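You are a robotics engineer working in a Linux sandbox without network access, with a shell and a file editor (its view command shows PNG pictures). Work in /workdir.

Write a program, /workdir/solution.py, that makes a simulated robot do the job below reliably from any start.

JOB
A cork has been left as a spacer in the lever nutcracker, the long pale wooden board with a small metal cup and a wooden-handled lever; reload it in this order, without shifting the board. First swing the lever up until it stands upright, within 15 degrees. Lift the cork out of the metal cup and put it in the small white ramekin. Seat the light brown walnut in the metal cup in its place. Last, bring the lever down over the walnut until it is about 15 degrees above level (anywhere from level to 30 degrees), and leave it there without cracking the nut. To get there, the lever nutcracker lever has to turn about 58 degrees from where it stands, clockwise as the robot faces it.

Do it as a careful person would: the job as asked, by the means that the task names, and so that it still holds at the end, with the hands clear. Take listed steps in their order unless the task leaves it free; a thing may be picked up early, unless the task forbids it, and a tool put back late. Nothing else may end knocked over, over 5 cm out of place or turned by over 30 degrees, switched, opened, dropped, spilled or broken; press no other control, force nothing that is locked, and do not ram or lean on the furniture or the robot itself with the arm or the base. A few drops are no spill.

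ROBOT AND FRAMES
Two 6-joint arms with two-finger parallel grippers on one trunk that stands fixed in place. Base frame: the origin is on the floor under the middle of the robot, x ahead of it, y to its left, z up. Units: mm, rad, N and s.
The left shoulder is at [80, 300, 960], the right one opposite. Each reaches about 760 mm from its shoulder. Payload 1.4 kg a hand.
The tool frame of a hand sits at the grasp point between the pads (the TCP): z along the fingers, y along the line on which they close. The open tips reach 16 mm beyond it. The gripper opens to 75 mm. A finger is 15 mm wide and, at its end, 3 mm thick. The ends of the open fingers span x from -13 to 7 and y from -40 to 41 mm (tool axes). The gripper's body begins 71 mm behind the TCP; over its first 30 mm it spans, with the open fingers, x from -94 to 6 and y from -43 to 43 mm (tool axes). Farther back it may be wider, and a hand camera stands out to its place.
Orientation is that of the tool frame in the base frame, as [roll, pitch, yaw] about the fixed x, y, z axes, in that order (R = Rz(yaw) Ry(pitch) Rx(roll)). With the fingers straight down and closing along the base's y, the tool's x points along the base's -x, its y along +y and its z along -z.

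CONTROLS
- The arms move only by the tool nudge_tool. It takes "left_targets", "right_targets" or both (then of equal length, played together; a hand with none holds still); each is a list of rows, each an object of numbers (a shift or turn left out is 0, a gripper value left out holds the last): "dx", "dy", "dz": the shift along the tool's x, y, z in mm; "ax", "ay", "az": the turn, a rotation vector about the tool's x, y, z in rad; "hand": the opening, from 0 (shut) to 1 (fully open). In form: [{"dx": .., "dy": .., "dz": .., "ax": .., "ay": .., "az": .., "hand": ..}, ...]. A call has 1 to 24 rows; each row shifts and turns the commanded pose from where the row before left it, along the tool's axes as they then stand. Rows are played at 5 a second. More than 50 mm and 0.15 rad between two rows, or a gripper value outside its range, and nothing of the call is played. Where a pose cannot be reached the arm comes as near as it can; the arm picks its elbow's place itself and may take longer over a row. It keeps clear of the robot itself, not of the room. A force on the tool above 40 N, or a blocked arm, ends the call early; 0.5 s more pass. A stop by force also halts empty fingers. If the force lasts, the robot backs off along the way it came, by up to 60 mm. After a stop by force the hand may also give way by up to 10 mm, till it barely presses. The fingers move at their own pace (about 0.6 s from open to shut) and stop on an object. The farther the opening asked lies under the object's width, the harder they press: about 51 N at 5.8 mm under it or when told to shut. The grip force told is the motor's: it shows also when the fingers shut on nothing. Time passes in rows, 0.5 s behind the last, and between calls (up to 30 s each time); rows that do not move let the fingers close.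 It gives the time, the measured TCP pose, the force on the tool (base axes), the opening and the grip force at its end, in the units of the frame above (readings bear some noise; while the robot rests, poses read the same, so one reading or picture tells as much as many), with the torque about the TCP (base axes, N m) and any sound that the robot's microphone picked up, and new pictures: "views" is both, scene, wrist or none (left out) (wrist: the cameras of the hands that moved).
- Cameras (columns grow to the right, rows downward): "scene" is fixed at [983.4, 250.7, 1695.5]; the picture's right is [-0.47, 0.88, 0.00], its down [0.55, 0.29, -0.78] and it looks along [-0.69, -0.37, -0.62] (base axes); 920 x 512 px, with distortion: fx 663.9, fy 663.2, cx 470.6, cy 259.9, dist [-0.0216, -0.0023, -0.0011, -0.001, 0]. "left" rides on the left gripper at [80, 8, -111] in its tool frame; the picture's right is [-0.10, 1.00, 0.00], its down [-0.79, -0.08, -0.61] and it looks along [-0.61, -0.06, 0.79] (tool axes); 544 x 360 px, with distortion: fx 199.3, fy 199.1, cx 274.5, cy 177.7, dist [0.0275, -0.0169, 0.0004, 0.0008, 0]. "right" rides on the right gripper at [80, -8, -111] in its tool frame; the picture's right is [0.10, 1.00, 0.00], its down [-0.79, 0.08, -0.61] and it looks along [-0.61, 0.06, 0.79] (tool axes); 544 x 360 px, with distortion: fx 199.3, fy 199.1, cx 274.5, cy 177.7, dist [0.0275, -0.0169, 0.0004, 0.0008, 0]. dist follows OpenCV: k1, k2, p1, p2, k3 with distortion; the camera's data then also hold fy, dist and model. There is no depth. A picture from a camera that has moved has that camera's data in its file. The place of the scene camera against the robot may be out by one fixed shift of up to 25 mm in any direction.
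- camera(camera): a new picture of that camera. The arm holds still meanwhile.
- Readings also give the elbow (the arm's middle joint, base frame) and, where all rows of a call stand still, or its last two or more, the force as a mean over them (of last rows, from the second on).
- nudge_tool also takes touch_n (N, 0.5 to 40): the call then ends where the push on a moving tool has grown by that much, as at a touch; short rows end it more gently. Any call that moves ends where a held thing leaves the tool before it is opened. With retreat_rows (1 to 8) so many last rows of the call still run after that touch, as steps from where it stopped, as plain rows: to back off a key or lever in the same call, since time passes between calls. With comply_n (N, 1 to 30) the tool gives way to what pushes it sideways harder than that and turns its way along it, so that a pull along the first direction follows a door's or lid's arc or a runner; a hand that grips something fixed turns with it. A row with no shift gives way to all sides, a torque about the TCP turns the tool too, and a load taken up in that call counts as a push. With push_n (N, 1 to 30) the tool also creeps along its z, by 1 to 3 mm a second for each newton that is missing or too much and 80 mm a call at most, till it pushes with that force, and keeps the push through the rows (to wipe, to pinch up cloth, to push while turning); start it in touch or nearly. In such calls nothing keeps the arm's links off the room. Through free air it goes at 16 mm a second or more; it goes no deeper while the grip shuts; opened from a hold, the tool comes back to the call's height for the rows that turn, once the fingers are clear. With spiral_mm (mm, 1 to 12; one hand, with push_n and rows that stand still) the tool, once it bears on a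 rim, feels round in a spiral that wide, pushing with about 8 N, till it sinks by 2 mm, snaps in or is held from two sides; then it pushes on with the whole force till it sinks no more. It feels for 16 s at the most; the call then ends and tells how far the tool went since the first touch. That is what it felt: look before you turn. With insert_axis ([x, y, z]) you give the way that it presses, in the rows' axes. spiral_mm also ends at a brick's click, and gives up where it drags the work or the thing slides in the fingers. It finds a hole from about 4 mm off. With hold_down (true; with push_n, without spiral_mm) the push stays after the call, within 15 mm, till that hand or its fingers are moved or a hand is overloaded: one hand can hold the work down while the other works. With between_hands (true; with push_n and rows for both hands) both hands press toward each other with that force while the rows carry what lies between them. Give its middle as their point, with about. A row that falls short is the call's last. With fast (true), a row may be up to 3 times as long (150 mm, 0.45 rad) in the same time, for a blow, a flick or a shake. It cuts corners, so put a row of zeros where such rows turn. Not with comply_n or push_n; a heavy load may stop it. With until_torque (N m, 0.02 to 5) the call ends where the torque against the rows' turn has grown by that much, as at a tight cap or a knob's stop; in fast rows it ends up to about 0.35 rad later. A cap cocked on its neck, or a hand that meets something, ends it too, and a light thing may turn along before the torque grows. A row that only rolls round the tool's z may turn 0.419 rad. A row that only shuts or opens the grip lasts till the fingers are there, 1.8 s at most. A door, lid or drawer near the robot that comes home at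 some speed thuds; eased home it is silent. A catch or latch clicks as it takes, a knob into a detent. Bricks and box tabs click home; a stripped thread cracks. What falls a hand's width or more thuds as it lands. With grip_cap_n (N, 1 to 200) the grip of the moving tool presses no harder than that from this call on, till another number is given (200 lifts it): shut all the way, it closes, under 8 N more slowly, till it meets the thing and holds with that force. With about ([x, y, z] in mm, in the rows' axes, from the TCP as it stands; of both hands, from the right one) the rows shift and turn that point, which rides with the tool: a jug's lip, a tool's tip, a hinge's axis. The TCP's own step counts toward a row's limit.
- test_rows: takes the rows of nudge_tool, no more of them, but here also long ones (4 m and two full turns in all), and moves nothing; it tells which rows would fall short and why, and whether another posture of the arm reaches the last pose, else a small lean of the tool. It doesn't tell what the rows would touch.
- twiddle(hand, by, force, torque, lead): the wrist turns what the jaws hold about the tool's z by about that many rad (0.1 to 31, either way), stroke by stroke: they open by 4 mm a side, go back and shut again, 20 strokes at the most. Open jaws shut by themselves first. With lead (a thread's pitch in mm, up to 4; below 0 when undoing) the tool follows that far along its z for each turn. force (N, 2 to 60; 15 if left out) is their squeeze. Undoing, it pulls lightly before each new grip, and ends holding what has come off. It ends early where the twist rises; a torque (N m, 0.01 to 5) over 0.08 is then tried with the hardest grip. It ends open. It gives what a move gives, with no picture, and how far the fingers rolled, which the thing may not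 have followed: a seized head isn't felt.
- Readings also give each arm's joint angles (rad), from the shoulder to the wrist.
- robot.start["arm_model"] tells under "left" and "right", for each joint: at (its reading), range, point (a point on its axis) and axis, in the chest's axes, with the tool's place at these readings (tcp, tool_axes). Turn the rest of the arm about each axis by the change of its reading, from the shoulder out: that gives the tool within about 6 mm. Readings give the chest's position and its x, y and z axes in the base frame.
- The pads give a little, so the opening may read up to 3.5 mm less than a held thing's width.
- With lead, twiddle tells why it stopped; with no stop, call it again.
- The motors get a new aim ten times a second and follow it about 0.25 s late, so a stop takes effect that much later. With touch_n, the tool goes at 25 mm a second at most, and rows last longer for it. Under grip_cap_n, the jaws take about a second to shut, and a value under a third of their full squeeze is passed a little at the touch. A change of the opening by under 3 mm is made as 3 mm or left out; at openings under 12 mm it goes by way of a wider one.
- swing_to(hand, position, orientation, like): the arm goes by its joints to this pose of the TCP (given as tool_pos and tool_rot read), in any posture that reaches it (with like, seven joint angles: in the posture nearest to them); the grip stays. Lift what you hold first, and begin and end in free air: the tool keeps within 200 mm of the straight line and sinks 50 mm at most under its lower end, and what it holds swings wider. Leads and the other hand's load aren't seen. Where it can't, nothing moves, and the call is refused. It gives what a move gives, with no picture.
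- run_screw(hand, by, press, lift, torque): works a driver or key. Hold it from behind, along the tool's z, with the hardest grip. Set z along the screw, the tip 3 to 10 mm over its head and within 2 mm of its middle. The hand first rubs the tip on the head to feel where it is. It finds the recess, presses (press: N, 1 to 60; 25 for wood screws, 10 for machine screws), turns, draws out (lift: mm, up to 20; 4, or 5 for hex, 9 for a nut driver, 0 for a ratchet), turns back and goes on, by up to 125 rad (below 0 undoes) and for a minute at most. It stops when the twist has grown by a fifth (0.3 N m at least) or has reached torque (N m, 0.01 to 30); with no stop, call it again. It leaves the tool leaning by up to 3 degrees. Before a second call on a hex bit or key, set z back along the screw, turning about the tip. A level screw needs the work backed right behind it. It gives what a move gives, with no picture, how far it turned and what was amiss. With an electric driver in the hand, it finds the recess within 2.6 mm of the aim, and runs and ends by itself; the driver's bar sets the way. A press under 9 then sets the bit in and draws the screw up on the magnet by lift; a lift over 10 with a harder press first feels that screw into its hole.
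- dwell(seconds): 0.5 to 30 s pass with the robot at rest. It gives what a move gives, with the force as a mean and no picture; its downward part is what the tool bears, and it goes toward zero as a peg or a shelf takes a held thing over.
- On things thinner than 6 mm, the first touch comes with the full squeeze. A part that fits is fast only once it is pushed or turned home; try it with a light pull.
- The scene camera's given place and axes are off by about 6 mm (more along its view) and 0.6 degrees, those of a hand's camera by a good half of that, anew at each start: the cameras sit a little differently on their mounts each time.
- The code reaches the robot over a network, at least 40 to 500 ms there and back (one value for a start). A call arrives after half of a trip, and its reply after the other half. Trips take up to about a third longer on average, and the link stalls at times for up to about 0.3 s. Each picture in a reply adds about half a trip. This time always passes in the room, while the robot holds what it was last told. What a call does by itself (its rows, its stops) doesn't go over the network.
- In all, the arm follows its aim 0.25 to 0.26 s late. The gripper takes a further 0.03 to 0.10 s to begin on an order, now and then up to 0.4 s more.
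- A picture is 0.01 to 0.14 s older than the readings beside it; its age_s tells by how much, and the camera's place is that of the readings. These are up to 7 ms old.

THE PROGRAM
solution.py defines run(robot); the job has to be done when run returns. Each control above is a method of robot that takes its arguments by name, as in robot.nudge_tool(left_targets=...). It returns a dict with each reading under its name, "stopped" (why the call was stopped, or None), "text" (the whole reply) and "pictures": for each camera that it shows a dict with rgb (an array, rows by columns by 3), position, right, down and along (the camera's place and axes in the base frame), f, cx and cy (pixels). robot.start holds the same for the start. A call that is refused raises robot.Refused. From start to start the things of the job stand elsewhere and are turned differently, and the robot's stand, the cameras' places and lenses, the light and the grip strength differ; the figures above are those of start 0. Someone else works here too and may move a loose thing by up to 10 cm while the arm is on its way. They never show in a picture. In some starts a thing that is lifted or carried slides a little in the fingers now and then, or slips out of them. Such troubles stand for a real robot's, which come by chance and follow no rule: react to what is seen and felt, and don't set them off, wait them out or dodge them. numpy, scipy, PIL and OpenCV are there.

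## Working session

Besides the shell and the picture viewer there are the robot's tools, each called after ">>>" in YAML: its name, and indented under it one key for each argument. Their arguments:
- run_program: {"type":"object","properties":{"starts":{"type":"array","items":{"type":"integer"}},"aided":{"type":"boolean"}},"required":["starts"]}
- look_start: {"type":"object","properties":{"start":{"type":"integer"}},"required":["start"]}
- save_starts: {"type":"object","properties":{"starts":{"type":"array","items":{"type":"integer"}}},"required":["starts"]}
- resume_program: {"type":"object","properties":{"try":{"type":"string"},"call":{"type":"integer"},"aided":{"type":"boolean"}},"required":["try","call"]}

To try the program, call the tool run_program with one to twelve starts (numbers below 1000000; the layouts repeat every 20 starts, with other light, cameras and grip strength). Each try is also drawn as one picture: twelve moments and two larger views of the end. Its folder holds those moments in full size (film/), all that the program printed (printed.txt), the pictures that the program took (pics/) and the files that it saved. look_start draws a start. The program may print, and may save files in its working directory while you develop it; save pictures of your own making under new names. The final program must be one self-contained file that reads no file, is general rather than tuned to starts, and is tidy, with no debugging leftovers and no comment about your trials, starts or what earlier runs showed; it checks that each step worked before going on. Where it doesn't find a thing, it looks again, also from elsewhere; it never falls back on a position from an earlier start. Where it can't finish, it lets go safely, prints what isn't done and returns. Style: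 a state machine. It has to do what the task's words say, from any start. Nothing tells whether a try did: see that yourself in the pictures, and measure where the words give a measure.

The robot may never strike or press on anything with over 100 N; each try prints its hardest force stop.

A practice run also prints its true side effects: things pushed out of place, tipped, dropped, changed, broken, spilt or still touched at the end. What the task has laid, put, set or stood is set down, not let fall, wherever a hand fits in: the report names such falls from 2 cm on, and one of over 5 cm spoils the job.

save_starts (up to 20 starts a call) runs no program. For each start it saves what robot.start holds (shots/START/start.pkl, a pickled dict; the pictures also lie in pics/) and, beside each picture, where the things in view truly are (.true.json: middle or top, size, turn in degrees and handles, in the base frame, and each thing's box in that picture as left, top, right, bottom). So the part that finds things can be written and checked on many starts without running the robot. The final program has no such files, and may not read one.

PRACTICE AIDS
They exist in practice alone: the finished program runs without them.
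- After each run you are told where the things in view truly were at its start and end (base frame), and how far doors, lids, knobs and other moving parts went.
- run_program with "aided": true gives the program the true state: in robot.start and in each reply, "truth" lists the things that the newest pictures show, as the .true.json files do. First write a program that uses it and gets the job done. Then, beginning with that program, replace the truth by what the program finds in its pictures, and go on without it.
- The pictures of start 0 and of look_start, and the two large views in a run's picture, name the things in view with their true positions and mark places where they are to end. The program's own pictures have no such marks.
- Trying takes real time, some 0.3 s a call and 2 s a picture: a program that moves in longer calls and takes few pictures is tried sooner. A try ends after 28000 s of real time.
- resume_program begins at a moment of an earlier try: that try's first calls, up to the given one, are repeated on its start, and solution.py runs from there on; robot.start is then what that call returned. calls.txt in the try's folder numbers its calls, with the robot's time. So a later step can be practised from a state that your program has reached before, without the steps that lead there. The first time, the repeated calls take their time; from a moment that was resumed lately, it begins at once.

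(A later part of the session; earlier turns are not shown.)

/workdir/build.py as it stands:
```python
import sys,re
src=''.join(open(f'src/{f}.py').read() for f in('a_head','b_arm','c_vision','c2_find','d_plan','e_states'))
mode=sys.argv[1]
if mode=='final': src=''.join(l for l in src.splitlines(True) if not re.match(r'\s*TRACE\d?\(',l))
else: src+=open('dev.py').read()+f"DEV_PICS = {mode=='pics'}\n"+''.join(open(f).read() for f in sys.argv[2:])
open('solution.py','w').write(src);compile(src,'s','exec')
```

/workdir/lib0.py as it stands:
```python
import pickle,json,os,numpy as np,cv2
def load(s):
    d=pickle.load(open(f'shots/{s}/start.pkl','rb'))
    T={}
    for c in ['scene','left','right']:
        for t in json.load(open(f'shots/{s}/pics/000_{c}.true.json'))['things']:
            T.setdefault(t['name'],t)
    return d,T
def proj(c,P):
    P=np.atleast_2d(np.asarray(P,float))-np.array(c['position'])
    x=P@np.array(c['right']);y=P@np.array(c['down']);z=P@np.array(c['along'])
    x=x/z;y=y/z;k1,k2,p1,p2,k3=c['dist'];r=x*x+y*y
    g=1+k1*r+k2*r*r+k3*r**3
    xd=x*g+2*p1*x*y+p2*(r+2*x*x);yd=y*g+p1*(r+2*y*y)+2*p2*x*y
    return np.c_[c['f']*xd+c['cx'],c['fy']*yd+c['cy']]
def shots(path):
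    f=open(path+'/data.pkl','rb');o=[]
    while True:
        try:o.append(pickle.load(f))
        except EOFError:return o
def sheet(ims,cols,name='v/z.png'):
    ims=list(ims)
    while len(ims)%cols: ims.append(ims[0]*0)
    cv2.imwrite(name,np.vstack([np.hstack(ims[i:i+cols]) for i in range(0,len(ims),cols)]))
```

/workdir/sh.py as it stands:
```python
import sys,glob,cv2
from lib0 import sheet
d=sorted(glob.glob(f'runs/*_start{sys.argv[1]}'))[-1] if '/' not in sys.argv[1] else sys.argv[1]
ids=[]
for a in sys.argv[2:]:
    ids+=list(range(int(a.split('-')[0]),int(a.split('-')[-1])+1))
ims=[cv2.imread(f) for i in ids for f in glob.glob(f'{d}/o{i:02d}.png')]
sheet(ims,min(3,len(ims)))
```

```bash
cd /workdir && ./lg 2 | grep -v '\.\. \[\|\.\. brown' | cut -c1-200
```

```text
[0] ===== PREPARE
[23] mount [ 3.9  2.9 -6.9]
[23] mount [ 5.4 -1.1  1.2]
[23] ===== SURVEY
[35]     .. ramekin counter [581.6 290.8 934.7] 0.79
[35]     .. ramekin counter [539.6 375.  935.2] 0.23
[35]     .. ramekin counter [581.5 290.8 934.8] 0.79
[35]     .. ramekin counter [581.5 290.8 934.7] 0.79
[35]     .. ramekin counter [581.6 290.8 934.7] 0.79
[35]     .. ramekin counter [581.7 291.  934.7] 0.79
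[35]     .. ramekin counter [581.5 290.8 934.7] 0.79
[35]     .. ramekin counter [581.6 290.9 934.8] 0.78
[35]     .. ramekin counter [707.  302.9 936. ] 0.37
[35]     .. ramekin counter [660.1 -84.5 935.1] 0.16
[35]     .. ramekin counter [ 651.1 -153.3  934.9] 0.03
[35]     .. ramekin counter [636.9  -8.5 935. ] 0.16
[35]     .. ramekin counter [581.5 290.7 934.8] 0.79
[35]     .. ramekin counter [581.6 290.9 934.8] 0.78
[35]     .. ramekin counter [ 673.1 -274.   935.5] 0.21
[35] match ramekin [581.5 290.8 934.8] 0.79
[35]     .. walnut counter [ 491.4 -269.8  927. ] 0.97
[35]     .. walnut counter [ 675.  -326.9  926.8] 0.63
[35]     .. walnut cup [ 559.1 -113.5  949.7] 0.65
[35] match walnut [ 491.4 -269.8  927. ] 0.97
[35]   o05 ERR pivot [-3.6 -3.2  2.9] lever -0.63 cork [-4.2 -3.8  2.7] ramekin [ 2.  -5.   1.8] walnut [-6.3 -3.3  2.9] yaw -0.38 clutter [ 517.  -400.7  932.9]r34 [ 0.2 -0.9  0.5 -1.2  0.3 -0.4] [ 1
[35] ===== RAISE_LEVER
[35] hold [46.2 28.5 40.6] [-0.1  0.8  1.2  0.6 -0.8 -0.4]
[50] board left 1.00 113 [-5.1 -5.4 -1.6] [-1.7  0.5 -1.6] lever 29.97
[50]   o06 ERR pivot [-3.6 -3.2  2.9] lever -0.03 cork [-4.2 -3.8  2.7] ramekin [ 2.  -5.   1.8] walnut [-6.3 -3.3  2.9]
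[59] held left [-1.5  2.5 -6. ] pinch [559.2 103.2 935.7] w 0.00 [-1.2, -0.4, 23.0] cork=[560.0, -108.0, 955.0]/0 walnut=[498.0, -267.0, 924.0]/22
[65] board right 0.95 41 [16.3  0.3  7. ] [ 0.7  1.8 -4.7] lever 28.57
[65]   o08 ERR pivot [-3.6 -3.2  2.9] lever -1.23 cork [-4.2 -3.8  2.7] ramekin [ 2.  -5.   1.8] walnut [-6.3 -3.3  2.9]
[78]     .. lever aim 28.57 f 4.50 read 29.58 true -29.70 [560.0, -146.0, 970.0] 180.00 [1.3, 2.4, -3.9]
[79]     .. lever aim 28.57 f 6.00 read 29.72 true -29.80 [560.0, -146.0, 970.0] 180.00 [0.2, 2.6, -4.3]
[81]     .. lever aim 28.57 f 7.50 read 30.60 true -30.30 [560.0, -146.0, 970.0] 180.00 [-1.9, -0.6, -4.1]
[82]     .. lever aim 28.57 f 9.00 read 32.14 true -31.60 [560.0, -146.0, 970.0] 180.00 [-0.3, 3.6, -6.7]
[85]     .. lever aim 43.60 f 9.00 read 47.91 true -47.20 [560.0, -146.0, 970.0] 180.00 [1.2, 6.8, -5.6]
[88]     .. lever aim 59.37 f 7.49 read 63.07 true -62.30 [560.0, -146.0, 970.0] 180.00 [2.6, 5.5, -3.1]
[90]     .. lever aim 74.53 f 6.20 read 77.89 true -77.10 [560.0, -146.0, 970.0] 180.00 [3.2, 4.0, -1.0]
[93]     .. lever aim 88.13 f 5.03 read 91.84 true -90.90 [560.0, -146.0, 970.0] 180.00 [6.9, 5.2, -0.9]
[95]     .. lever aim 93.71 f 3.74 read 95.86 true -94.90 [560.0, -146.0, 970.0] 180.00 [7.4, 4.0, 2.8]
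[96]     .. lever aim 95.86 f 0.00 read 95.27 true -95.00 [560.0, -146.0, 970.0] 180.00 [6.1, 3.3, 0.8]
[106] board left 0.97 112 [-1.7 -1.4 -1.7] [ 0.3 -0.3  0.5] lever 95.21
[106]   o09 ERR pivot [-3.6 -3.2  2.9] lever 0.21 cork [-4.2 -3.8  2.7] ramekin [ 2.  -5.   1.8] walnut [-6.3 -3.3  2.9]
[106] ===== PICK
[106] pick cork [2.3 1.7] [10.5 -inf] [ 2.7 -5. ]
[115] board left 0.98 45 [-2.  -1.1  0.7] [-0.7  1.  -1. ] lever 93.17
[115]     .. cork cup [ 560.  -117.4  958.1] 0.56
[115] match cork [ 560.  -117.4  958.1] 0.56
[115]   o10 ERR pivot [-3.6 -3.2  2.9] lever -2.32 cork [-0.2 -9.7  3.2] ramekin [ 2.  -5.   1.8] walnut [-6.3 -3.3  2.9]
[120] board left 0.97 37 [ 0.4  1.7 -0.9] [-0.1  0.2 -0.2] lever 90.36
[120]     .. cork board [ 562.3 -124.3  958.1] 0.61
[120] match cork [ 562.3 -124.3  958.1] 0.61
[120]   o11 ERR pivot [-3.6 -3.2  2.9] lever -6.08 cork [  4.5 -21.2   3.1] ramekin [ 2.  -5.   1.8] walnut [-6.3 -3.3  2.9]
[120] ===== PICK
[120] pick cork [-8.  -7.3] [11.6 -inf] [ -9.6 -15.8]
[124] board left 0.94 44 [-2.8  1.7  2.7] [-0.3  1.3 -0.7] lever 91.22
[124]     .. cork cup [ 564.1 -120.5  958.1] 0.76
[124] match cork [ 564.1 -120.5  958.1] 0.76
[124]   o12 ERR pivot [-3.6 -3.2  2.9] lever -3.29 cork [  3.3 -12.1   3.2] ramekin [ 2.  -5.   1.8] walnut [-6.3 -3.3  2.9]
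[132] board left 0.93 43 [-0.   1.9 -2.1] [-0.1 -0.2  0.1] lever 91.52
[132]     .. cork board [ 565.7 -123.7  955.3] 0.46
[132] match cork [ 565.7 -123.7  955.3] 0.46
[132]   o13 ERR pivot [-3.6 -3.2  2.9] lever -3.55 cork [  5.6 -15.    0.7] ramekin [ 2.  -5.   1.8] walnut [-6.3 -3.3  2.9]
[150] at left [ 3.8  4.3 -0. ] pinch [ 569.6 -118.6  966.5] w 41.60 [9.7, 0.5, 2.1] cork=[560.0, -108.0, 955.0]/0 walnut=[498.0, -267.0, 924.0]/22
[154] gripped left [-3.  -4.3  0.8] pinch [ 562.6 -127.3  967.2] w 19.70 [-0.1, 2.9, 0.4] cork=[556.0, -113.0, 955.0]/0 walnut=[498.0, -267.0, 924.0]/22
[158] ===== PUT
[158] put 3.61 -inf
[163] board left 0.97 61 [-2.2  0.8  1.1] [ 0.7 -1.   0.5] lever 91.45
[163] match ramekin None 0.00
[163]     .. ramekin ramekin [569.  295.8 942.2] 0.41
[163]     .. ramekin counter [690.1 312.3 936. ] 0.46
[163]     .. ramekin counter [695.  396.4 936.1] 0.29
[163] match ramekin [569.  295.8 942.2] 0.41
[163]   o16 ERR pivot [-2.6 -2.2  2.9] lever -3.55 ramekin [-7.3  2.7  9. ] walnut [-6.3 -3.3  2.9] load [11.7  1.7  4. ]
[170] board left 0.96 43 [-0.5  2.1 -2.1] [ 0.  -0.6 -0.2] lever 91.45
[170]     .. ramekin ramekin [570.2 298.9 942.6] 0.44
[170] match ramekin [570.2 298.9 942.6] 0.44
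[170]   o17 ERR pivot [-2.6 -2.2  2.9] lever -3.55 ramekin [-7.5  4.7  9.5] walnut [-6.3 -3.3  2.9] load [9.6 3.3 4.7]
[170] ===== PUT
[170] put -1.01 -inf
[173] board left 0.98 71 [-0.3  0.1  0.6] [ 0.4 -0.5  0.3] lever 91.45
[173]     .. ramekin ramekin [572.1 296.  942.7] 0.69
[173] match ramekin [572.1 296.  942.7] 0.69
[173]   o18 ERR pivot [-2.6 -2.2  2.9] lever -3.55 ramekin [-6.1  1.2  9.7] walnut [-6.3 -3.3  2.9] load [13.2 -0.3 -2.6]
[176] board left 0.98 55 [ 0.1  1.2 -1.9] [-0.2 -0.3 -0.2] lever 91.45
[176]     .. ramekin ramekin [572.8 296.3 943.1] 0.58
[176] match ramekin [572.8 296.3 943.1] 0.58
[176]   o19 ERR pivot [-2.6 -2.2  2.9] lever -3.55 ramekin [-5.5  1.3 10. ] walnut [-6.3 -3.3  2.9] load [12.   0.1 -1. ]
[176] correction [-0.  0. -5.] [ 4.  -0.2 11.1] [ 0.4 -0.   0.9]
[186] down left [1.1 0.7 2.4] pinch [581.9 298.  951.9] w 19.70 [4.0, 0.5, 1.7] cork=[567.0, 298.0, 945.0]/21 walnut=[498.0, -267.0, 924.0]/22
[189] released left [1.1 1.3 2. ] pinch [581.9 298.6 951.5] w 28.60 [0.1, 0.5, -0.3] cork=[559.0, 298.0, 934.0]/0 walnut=[498.0, -267.0, 924.0]/22
[197] board left 0.96 76 [-1.1  5.7 -2.1] [-0.5 -1.  -0.4] lever 91.45
[197] match ramekin None 0.00
[197]     .. ramekin counter [544.3 377.5 935.9] 0.19
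[197]     .. ramekin counter [528.8 367.1 935.7] 0.18
[197]     .. ramekin ramekin [608.3 306.2 942.9] 0.05
[197] match ramekin None 0.00
[197]   o22 ERR pivot [-2.6 -2.2  2.9] lever -3.55 ramekin [-5.5  1.3 10. ] walnut [-6.3 -3.3  2.9] cork [20.8 -0.1  5.9]
[197] SETBACK the ramekin is not where it was
[197] ===== RECOVER
[197] ===== SURVEY
[208]     .. ramekin counter [576.  290.9 933. ] 0.80
[208]     .. ramekin counter [ 643.6 -157.5  933. ] 0.18
[208]     .. ramekin counter [ 642.6 -158.2  933. ] 0.22
[208]     .. ramekin counter [576.  290.8 933. ] 0.80
[208]     .. ramekin counter [576.1 291.1 932.9] 0.79
[208]     .. ramekin counter [644.6 -73.8 933.6] 0.23
[208]     .. ramekin counter [576.  290.9 933. ] 0.80
[208]     .. ramekin counter [576.1 291.  933. ] 0.79
[208]     .. ramekin counter [ 355.8 -518.3  933.1] 0.27
[208]     .. ramekin counter [ 645.2 -182.5  933.7] 0.16
[208]     .. ramekin counter [ 637.  -159.4  933.1] 0.23
[208]     .. ramekin counter [ 642.8 -158.1  933. ] 0.21
[208]     .. ramekin counter [576.  290.8 933. ] 0.80
[208]     .. ramekin counter [576.1 291.1 932.9] 0.79
[208]     .. ramekin counter [642.9 -73.3 933.5] 0.21
[208] match ramekin [576.  290.9 933. ] 0.80
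[208]     .. walnut counter [ 491.8 -272.   924.9] 0.97
[208]     .. walnut counter [557.2 471.3 925.3] 0.13
[208]     .. walnut counter [505.2 436.2 925.3] 0.11
[208] match walnut [ 491.8 -272.   924.9] 0.97
[208]   o27 ERR pivot [-4.9 -4.7  0.7] lever -0.18 ramekin [-4.2 -4.8  0. ] walnut [-6.6 -5.5  0.8] yaw -0.02 clutter [ 519.7 -404.3  930.7]r34 [-0.8 -1.7  1.2 -0.7  2.  -1.6] [ 0.4  2.7 -2.7  4.1 -2.
[221] board left 1.00 84 [-2.9 -0.9 -1.9] [0.7 0.5 0.3] lever 94.82
[221] match ramekin None 0.00
[221]     .. ramekin ramekin [569.7 294.7 940.5] 0.69
[221]     .. ramekin ramekin [569.7 294.7 940.5] 0.69
[221]     .. ramekin ramekin [544.9 303.  940.7] 0.23
[221] match ramekin [569.7 294.7 940.5] 0.69
[221]   o28 ERR pivot [-4.9 -4.7  0.7] lever -0.18 ramekin [-9.5 -0.8  7.5] walnut [-6.6 -5.5  0.8]
[221] mouth 0.71 247.58 0.08
[221] ===== PICK
[221] pick walnut [-inf 15.5] [ 0.8 12.7] [-inf 15.5]
[228] board right 0.98 87 [ 2.9 -1.5  3.6] [-0.1 -0.1  0.3] lever 94.82
[228]     .. walnut counter [ 490. -273.  926.] 0.89
[228] match walnut [ 490. -273.  926.] 0.89
[228]   o29 ERR pivot [-4.9 -4.7  0.7] lever -0.18 ramekin [-9.5 -0.8  7.5] walnut [-8.1 -6.9  1.9] cork [10.5 -2.8  3.7]
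[235] board right 0.99 78 [-0.9 -0.8  0.1] [-0.1  0.3 -0.2] lever 94.82
[235]     .. walnut counter [ 489.6 -274.8  926. ] 0.89
[235] match walnut [ 489.6 -274.8  926. ] 0.89
[235]   o30 ERR pivot [-4.9 -4.7  0.7] lever -0.18 ramekin [-9.5 -0.8  7.5] walnut [-8.5 -8.9  1.9] cork [10.5 -2.8  3.7]
[244] at right [ 0.3 -0.4 -0.7] pinch [ 489.8 -276.3  926.6] w 52.40 [5.1, 0.8, 1.2] cork=[559.0, 298.0, 934.0]/0 walnut=[498.0, -267.0, 924.0]/22
[247] gripped right [ 0.  -0.  -0.8] pinch [ 489.6 -275.9  926.5] w 29.70 [3.1, 0.0, 1.1] cork=[559.0, 298.0, 934.0]/0 walnut=[498.0, -267.0, 924.0]/22
[251] ===== PUT
[251] put 12.42 -6.13
[258] board right 0.95 61 [ 3.  -3.9 -1.4] [-0.2 -0.4  0. ] lever 95.35
[258]   o33 ERR pivot [-4.9 -4.7  0.7] lever 0.35 ramekin [-9.5 -0.8  7.5] cork [10.5 -2.8  3.7] load [-1.9 -3.3 -1.7]
[265] board right 0.98 57 [0.1 0.7 0.6] [-0.5 -0.2 -0. ] lever 95.70
[265]   o34 ERR pivot [-4.9 -4.7  0.7] lever 0.70 ramekin [-9.5 -0.8  7.5] cork [10.5 -2.8  3.7] load [-2.8 -3.6 -0.5]
[265] correction [ 0.5 -1.8 -0.7] [-3.8  0.1  6.2] [ 0.3 -0.8 -0.5]
[282] down right [1.7 0.7 1.6] pinch [ 556.3 -114.9  952.2] w 29.70 [4.9, 3.7, 2.9] cork=[559.0, 298.0, 934.0]/0 walnut=[558.0, -108.0, 955.0]/45
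[285] released right [4.9 1.1 4.5] pinch [ 559.6 -114.4  955.2] w 39.40 [5.1, 4.2, 2.4] cork=[559.0, 298.0, 934.0]/0 walnut=[562.0, -111.0, 950.0]/23
[296] board right 0.91 62 [ 0.2 -1.3 -0.9] [ 0.2 -0.1 -0.2] lever 95.43
[296]     .. walnut cup [ 556.2 -116.1  951.2] 0.68
[296] match walnut [ 556.2 -116.1  951.2] 0.68
[296]   o37 ERR pivot [-4.9 -4.7  0.7] lever 0.42 ramekin [-9.5 -0.8  7.5] cork [10.5 -2.8  3.7] walnut [-4.9 -6.1  2.2]
[296] ===== LOWER_LEVER
[296] hold [17.  28.3 23.2] [-0.1  0.9  1.1  0.8 -0.8 -0.7]
[307] board left 0.97 100 [-4.2 -0.7 -5.2] [ 0.  -0.4 -0.5] lever 93.79
[307]   o38 ERR pivot [-4.9 -4.7  0.7] lever -1.21 ramekin [-9.5 -0.8  7.5] cork [10.5 -2.8  3.7] walnut [-4.9 -6.1  2.2]
[314] held left [ 1.8  1.4 -3.8] pinch [559.5 100.6 934. ] w 0.00 [1.1, 0.9, 19.5] cork=[559.0, 298.0, 934.0]/0 walnut=[561.0, -110.0, 949.0]/31
[320] board right 0.00 0 [-2.1 -2.3 -0.8] [ 0.4  0.8 -1.2] lever 94.37
[320]   o40 ERR pivot [-4.9 -4.7  0.7] lever -0.63 ramekin [-9.5 -0.8  7.5] cork [10.5 -2.8  3.7] walnut [-4.9 -6.1  2.2]
[327]     .. lever aim 94.37 f 4.50 read 92.90 true -94.80 [559.0, -147.0, 970.0] 180.00 [0.5, -3.3, 5.2]
[329]     .. lever aim 94.37 f 6.00 read 92.62 true -94.80 [559.0, -147.0, 970.0] 180.00 [2.7, -4.1, 6.1]
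[330]     .. lever aim 94.37 f 7.50 read 92.21 true -94.70 [559.0, -147.0, 970.0] 180.00 [0.2, -5.5, 7.9]
[332]     .. lever aim 94.37 f 9.00 read 91.80 true -94.40 [559.0, -147.0, 970.0] 180.00 [0.6, -6.8, 8.3]
[334]     .. lever aim 94.37 f 10.50 read 91.22 true -94.10 [559.0, -147.0, 970.0] 180.00 [1.3, -7.9, 10.8]
[335]     .. lever aim 94.37 f 12.00 read 90.39 true -93.60 [559.0, -147.0, 970.0] 180.00 [1.8, -8.9, 11.9]
[339]     .. lever aim 78.93 f 12.00 read 71.21 true -75.10 [559.0, -147.0, 970.0] 180.00 [3.7, -3.1, 14.9]
[342]     .. lever aim 59.75 f 9.31 read 52.77 true -56.30 [559.0, -147.0, 970.0] 180.00 [1.8, -1.4, 9.3]
[346]     .. lever aim 41.32 f 6.87 read 35.81 true -38.70 [559.0, -147.0, 970.0] 180.00 [-1.7, -2.4, 5.2]
[348]     .. lever aim 24.35 f 4.95 read 21.43 true -24.00 [559.0, -147.0, 970.0] 180.00 [-2.7, -3.8, 3.8]
[350]     .. lever aim 17.60 f 3.93 read 15.24 true -17.60 [559.0, -147.0, 970.0] 180.00 [-5.8, -4.8, 3.8]
[352]     .. lever aim 15.24 f 0.00 read 15.87 true -17.60 [559.0, -147.0, 970.0] 180.00 [-4.5, -3.8, 1.6]
[362] board left 0.90 96 [ 0.1  1.5 -2.7] [ 0.5 -0.   0.8] lever 16.90
[362]   o41 ERR pivot [-4.9 -4.7  0.7] lever -0.60 ramekin [-9.5 -0.8  7.5] cork [10.5 -2.8  3.7] walnut [-4.9 -6.1  2.2]
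[362] ===== SURVEY
[375]     .. ramekin counter [579.5 288.6 933.4] 0.78
[375]     .. ramekin counter [641.3 -22.  933.6] -0.02
[375]     .. ramekin counter [538.8 373.  934. ] 0.25
[375]     .. ramekin counter [579.4 288.5 933.4] 0.79
[375]     .. ramekin counter [579.5 288.6 933.4] 0.79
[375]     .. ramekin counter [592.8 307.2 932.8] 0.32
[375]     .. ramekin counter [579.4 288.5 933.4] 0.79
[375]     .. ramekin counter [579.4 288.6 933.4] 0.79
[375]     .. ramekin counter [579.6 288.5 933.3] 0.79
[375]     .. ramekin counter [ 645.2 -185.5  934.3] 0.13
[375]     .. ramekin counter [642.  -24.2 933.5] -0.02
[375]     .. ramekin counter [642.  -24.2 933.5] -0.02
[375]     .. ramekin counter [579.4 288.5 933.4] 0.79
[375]     .. ramekin counter [ 668.4 -277.1  934.2] 0.26
[375]     .. ramekin counter [ 666.8 -277.   934.1] 0.27
[375] match ramekin [579.4 288.5 933.4] 0.79
[375]     .. walnut cup [ 556.9 -118.2  950.7] 0.94
[375]     .. walnut cup [ 556.9 -118.2  950.7] 0.94
[375]     .. walnut cup [ 556.9 -118.2  950.7] 0.94
[375] match walnut [ 556.9 -118.2  950.7] 0.94
[375]   o46 ERR pivot [-3.3 -5.9  1.8] lever -0.48 ramekin [ 0.5 -6.6  0.5] walnut [-3.8 -7.1  1.5] yaw -0.29 clutter [ 520.  -403.8  931.8]r34 [-0.9 -1.7  1.3 -0.8  1.9 -1.6] [-0.1  2.6 -2.7  4.4 -1.
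[390] board left 1.00 82 [-1.7 -3.3 -1.8] [ 0.5 -0.3  0.2] lever 17.83
[390] match ramekin None 0.00
[390]     .. ramekin ramekin [572.1 292.2 941.5] 0.64
[390]     .. ramekin ramekin [572.1 292.2 941.5] 0.64
[390]     .. ramekin ramekin [607.7 298.3 941.8] 0.12
[390] match ramekin [572.1 292.2 941.5] 0.64
[390]   o47 ERR pivot [-3.3 -5.9  1.8] lever 0.42 ramekin [-6.8 -3.5  8.4] walnut [-3.8 -7.1  1.5]
[390] mouth 0.70 244.15 0.06
[390] real 619.42 cpu 36.58 calls 215
```

```bash
cd /workdir && python sh.py 2 10 11 13-16 19-22 35 37
```

```text
(no output)
```

View /workdir/v/z.png

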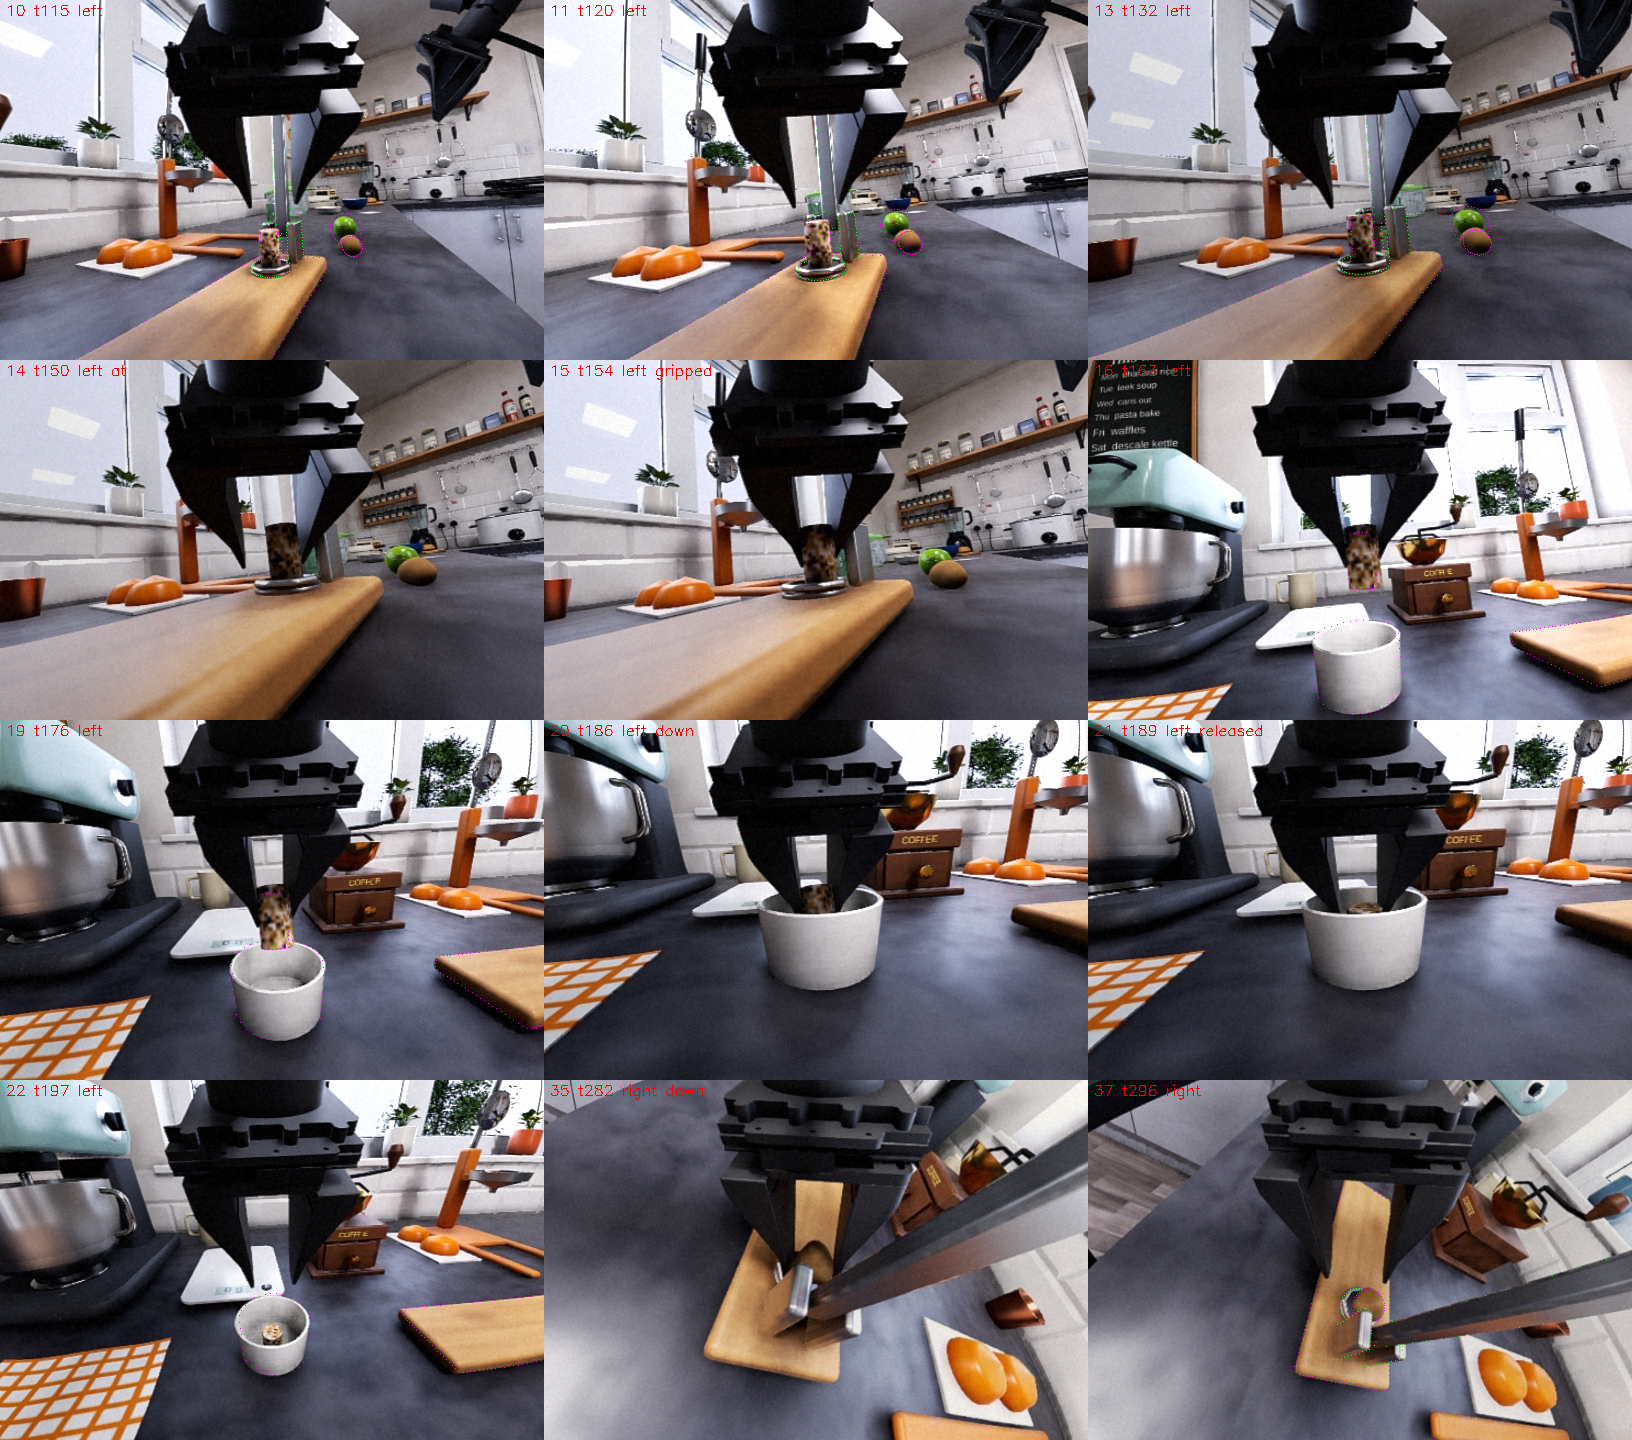

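```bash
cd /workdir && wc -l src/*.py dev.py build.py && cat src/a_head.py
```

```text
  166 src/a_head.py
  236 src/b_arm.py
  247 src/c2_find.py
  175 src/c_vision.py
  250 src/d_plan.py
  424 src/e_states.py
   61 dev.py
    6 build.py
 1565 total
"""Reload the lever nutcracker: lever up, cork into the ramekin, walnut into the cup, lever down.

Lengths are in mm, forces in N, angles in rad unless they are said to be in degrees. Poses are 4x4
matrices. The nutcracker's frame lies on the counter under the hinge: x across the board, y along it.
"""
import enum
import functools
import itertools
from dataclasses import dataclass, replace

import cv2
import numpy as np
from scipy.spatial.distance import cdist
from scipy.spatial.transform import Rotation

X, Y, Z = np.eye(3)


class Setback(Exception):
    """A step did not work out; the state machine lets go, looks again and retries."""


# ---------------------------------------------------------------- geometry

def pose_of(rotation, position):
    rotation, position = np.asarray(rotation), np.asarray(position)
    pose = np.zeros(np.broadcast_shapes(rotation.shape[:-2], position.shape[:-1]) + (4, 4))
    pose[..., :3, :3], pose[..., :3, 3], pose[..., 3, 3] = rotation, position, 1
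    return pose


def turn(vector):
    return Rotation.from_rotvec(vector).as_matrix()


def turn_vector(rotation):
    return Rotation.from_matrix(rotation).as_rotvec()


def to_outer(pose, points):
    return np.asarray(points) @ pose[:3, :3].T + pose[:3, 3]


def to_inner(pose, points):
    return (np.asarray(points) - pose[:3, 3]) @ pose[:3, :3]


def shifted(pose, shift):
    return pose_of(pose[..., :3, :3], pose[..., :3, 3] + shift)


def length(vectors):
    return np.linalg.norm(vectors, axis=-1)


def unit(vectors):
    return vectors / np.maximum(length(vectors), 1e-12)[..., None]


def attitude(heading, tilt, lean=0.0):
    """Tool axes with the fingers tilted from straight down toward a heading (all in degrees)."""
    heading, tilt, lean = np.radians([heading, tilt, lean])
    return turn(heading * Z) @ turn(lean * X) @ turn(-tilt * Y) @ np.diag([-1.0, 1.0, -1.0])


def attitudes(headings, tilts, leans=(0,)):
    return np.array([attitude(*angles) for angles in itertools.product(headings, tilts, leans)])


def placed(x, y, z):
    return pose_of(np.eye(3), [x, y, z])


def grid(first, second):
    return np.array(list(itertools.product(first, second)), float)


# ---------------------------------------------------------------- the things of the job

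@dataclass(eq=False)
class Part:
    """A convex solid: a box, swept by a disc across its z and then by a ball."""
    name: str
    finish: str
    pose: np.ndarray
    half: np.ndarray
    radius: float = 0.0
    rounding: float = 0.0

    def distance(self, points):
        beyond = np.abs(to_inner(self.pose, points)) - self.half
        section = np.stack([length(np.maximum(beyond[..., :2], 0)) - self.radius, beyond[..., 2]], -1)
        return length(np.maximum(section, 0)) + np.minimum(section.max(-1), 0) - self.rounding

    def extent(self, direction):
        """How far it reaches from its middle along a direction, given in its own axes."""
        return np.abs(direction) @ self.half + self.radius * length(direction[..., :2]) + self.rounding

    def outline(self, eye, count):
        """Points spread over the silhouette as it is seen from eye, and their outward normals."""
        eye = to_inner(self.pose, eye)
        bounds = self.half + self.radius * (X + Y)
        sight = unit(np.clip(eye, -bounds, bounds) - eye)
        across = unit(np.cross(sight, np.eye(3)[np.abs(sight).argmin()]))
        angles = np.linspace(0, 2 * np.pi, 73)[:, None] + 0.01
        normals = sideways = np.cos(angles) * across + np.sin(angles) * np.cross(sight, across)
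        for _ in range(4):
            rays = (self.half * np.sign(normals) + self.radius * unit(normals * [1, 1, 0])
                    + self.rounding * normals - eye)
            normals = unit(sideways - ((sideways * rays).sum(1) / (rays @ sight))[:, None] * sight)
        way = np.r_[0, np.cumsum(length(np.diff(unit(rays), axis=0)) + 1e-9)]
        marks = (np.arange(count) + [[0.4], [0.6]]) / count * way[-1]
        nearness = np.interp(marks, way, 1 / length(rays))[..., None]
        before, after = np.stack([np.interp(marks, way, column) for column in unit(rays).T], -1) / nearness
        return to_outer(self.pose, eye + (before + after) / 2), unit(np.cross(after, before)) @ self.pose[:3, :3].T


@dataclass(eq=False)
class Body:
    """Parts that move together. Its place is given in its parent's frame, or else in the base frame."""
    parts: list
    place: np.ndarray
    parent: "Body" = None

    @property
    def pose(self):
        return self.parent.pose @ self.place if self.parent else self.place

    def solids(self):
        return [replace(part, pose=self.pose @ part.pose) for part in self.parts]


def rounded_box(name, finish, pose, half, rounding):
    return Part(name, finish, pose, np.array(half) - rounding, 0.0, rounding)


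def cylinder(name, finish, pose, radius, height):
    return Part(name, finish, pose, (height / 2 - 1) * Z, radius - 1, 1.0)


def ball(name, finish, pose, radius):
    return Part(name, finish, pose, np.zeros(3), 0.0, radius)


BOARD = rounded_box("board", "wood", placed(0, 118.5, 12.8), [45.3, 147, 9.5], 7)
FITTINGS = [rounded_box("near cheek", "metal", placed(-15, 1.5, 44), [4.8, 14.5, 24.5], 2),
            rounded_box("far cheek", "metal", placed(15, 1.5, 44), [4.8, 14.5, 24.5], 2),
            cylinder("cup", "metal", placed(0, 38, 26.2), 20.2, 5.6)]
BAR = rounded_box("bar", "metal", placed(0, 76, 0), [8, 81, 5.3], 1)
HANDLE = cylinder("handle", "wood", pose_of(turn(np.pi / 2 * X), 210 * Y), 11.2, 106)
CORK = cylinder("cork", "brown", np.eye(4), 10.3, 40)
WALNUT = ball("walnut", "brown", np.eye(4), 15.5)
RAMEKIN = cylinder("ramekin", "china", np.eye(4), 41.1, 46)

USUAL_COUNTER_HEIGHT = 910.0
BOARD_TOP = 22.0
CUP_FLOOR = np.array([0, 38, 25.0])
PIVOT = np.array([0, 0, 60.0])
RAMEKIN_WALL, RAMEKIN_FLOOR = 5.0, 7.0


def lever_frame(angle):
    """The lever in the nutcracker's frame: y along it, z the way in which it rises."""
    return pose_of(turn(np.multiply.outer(angle, X)), PIVOT)
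```

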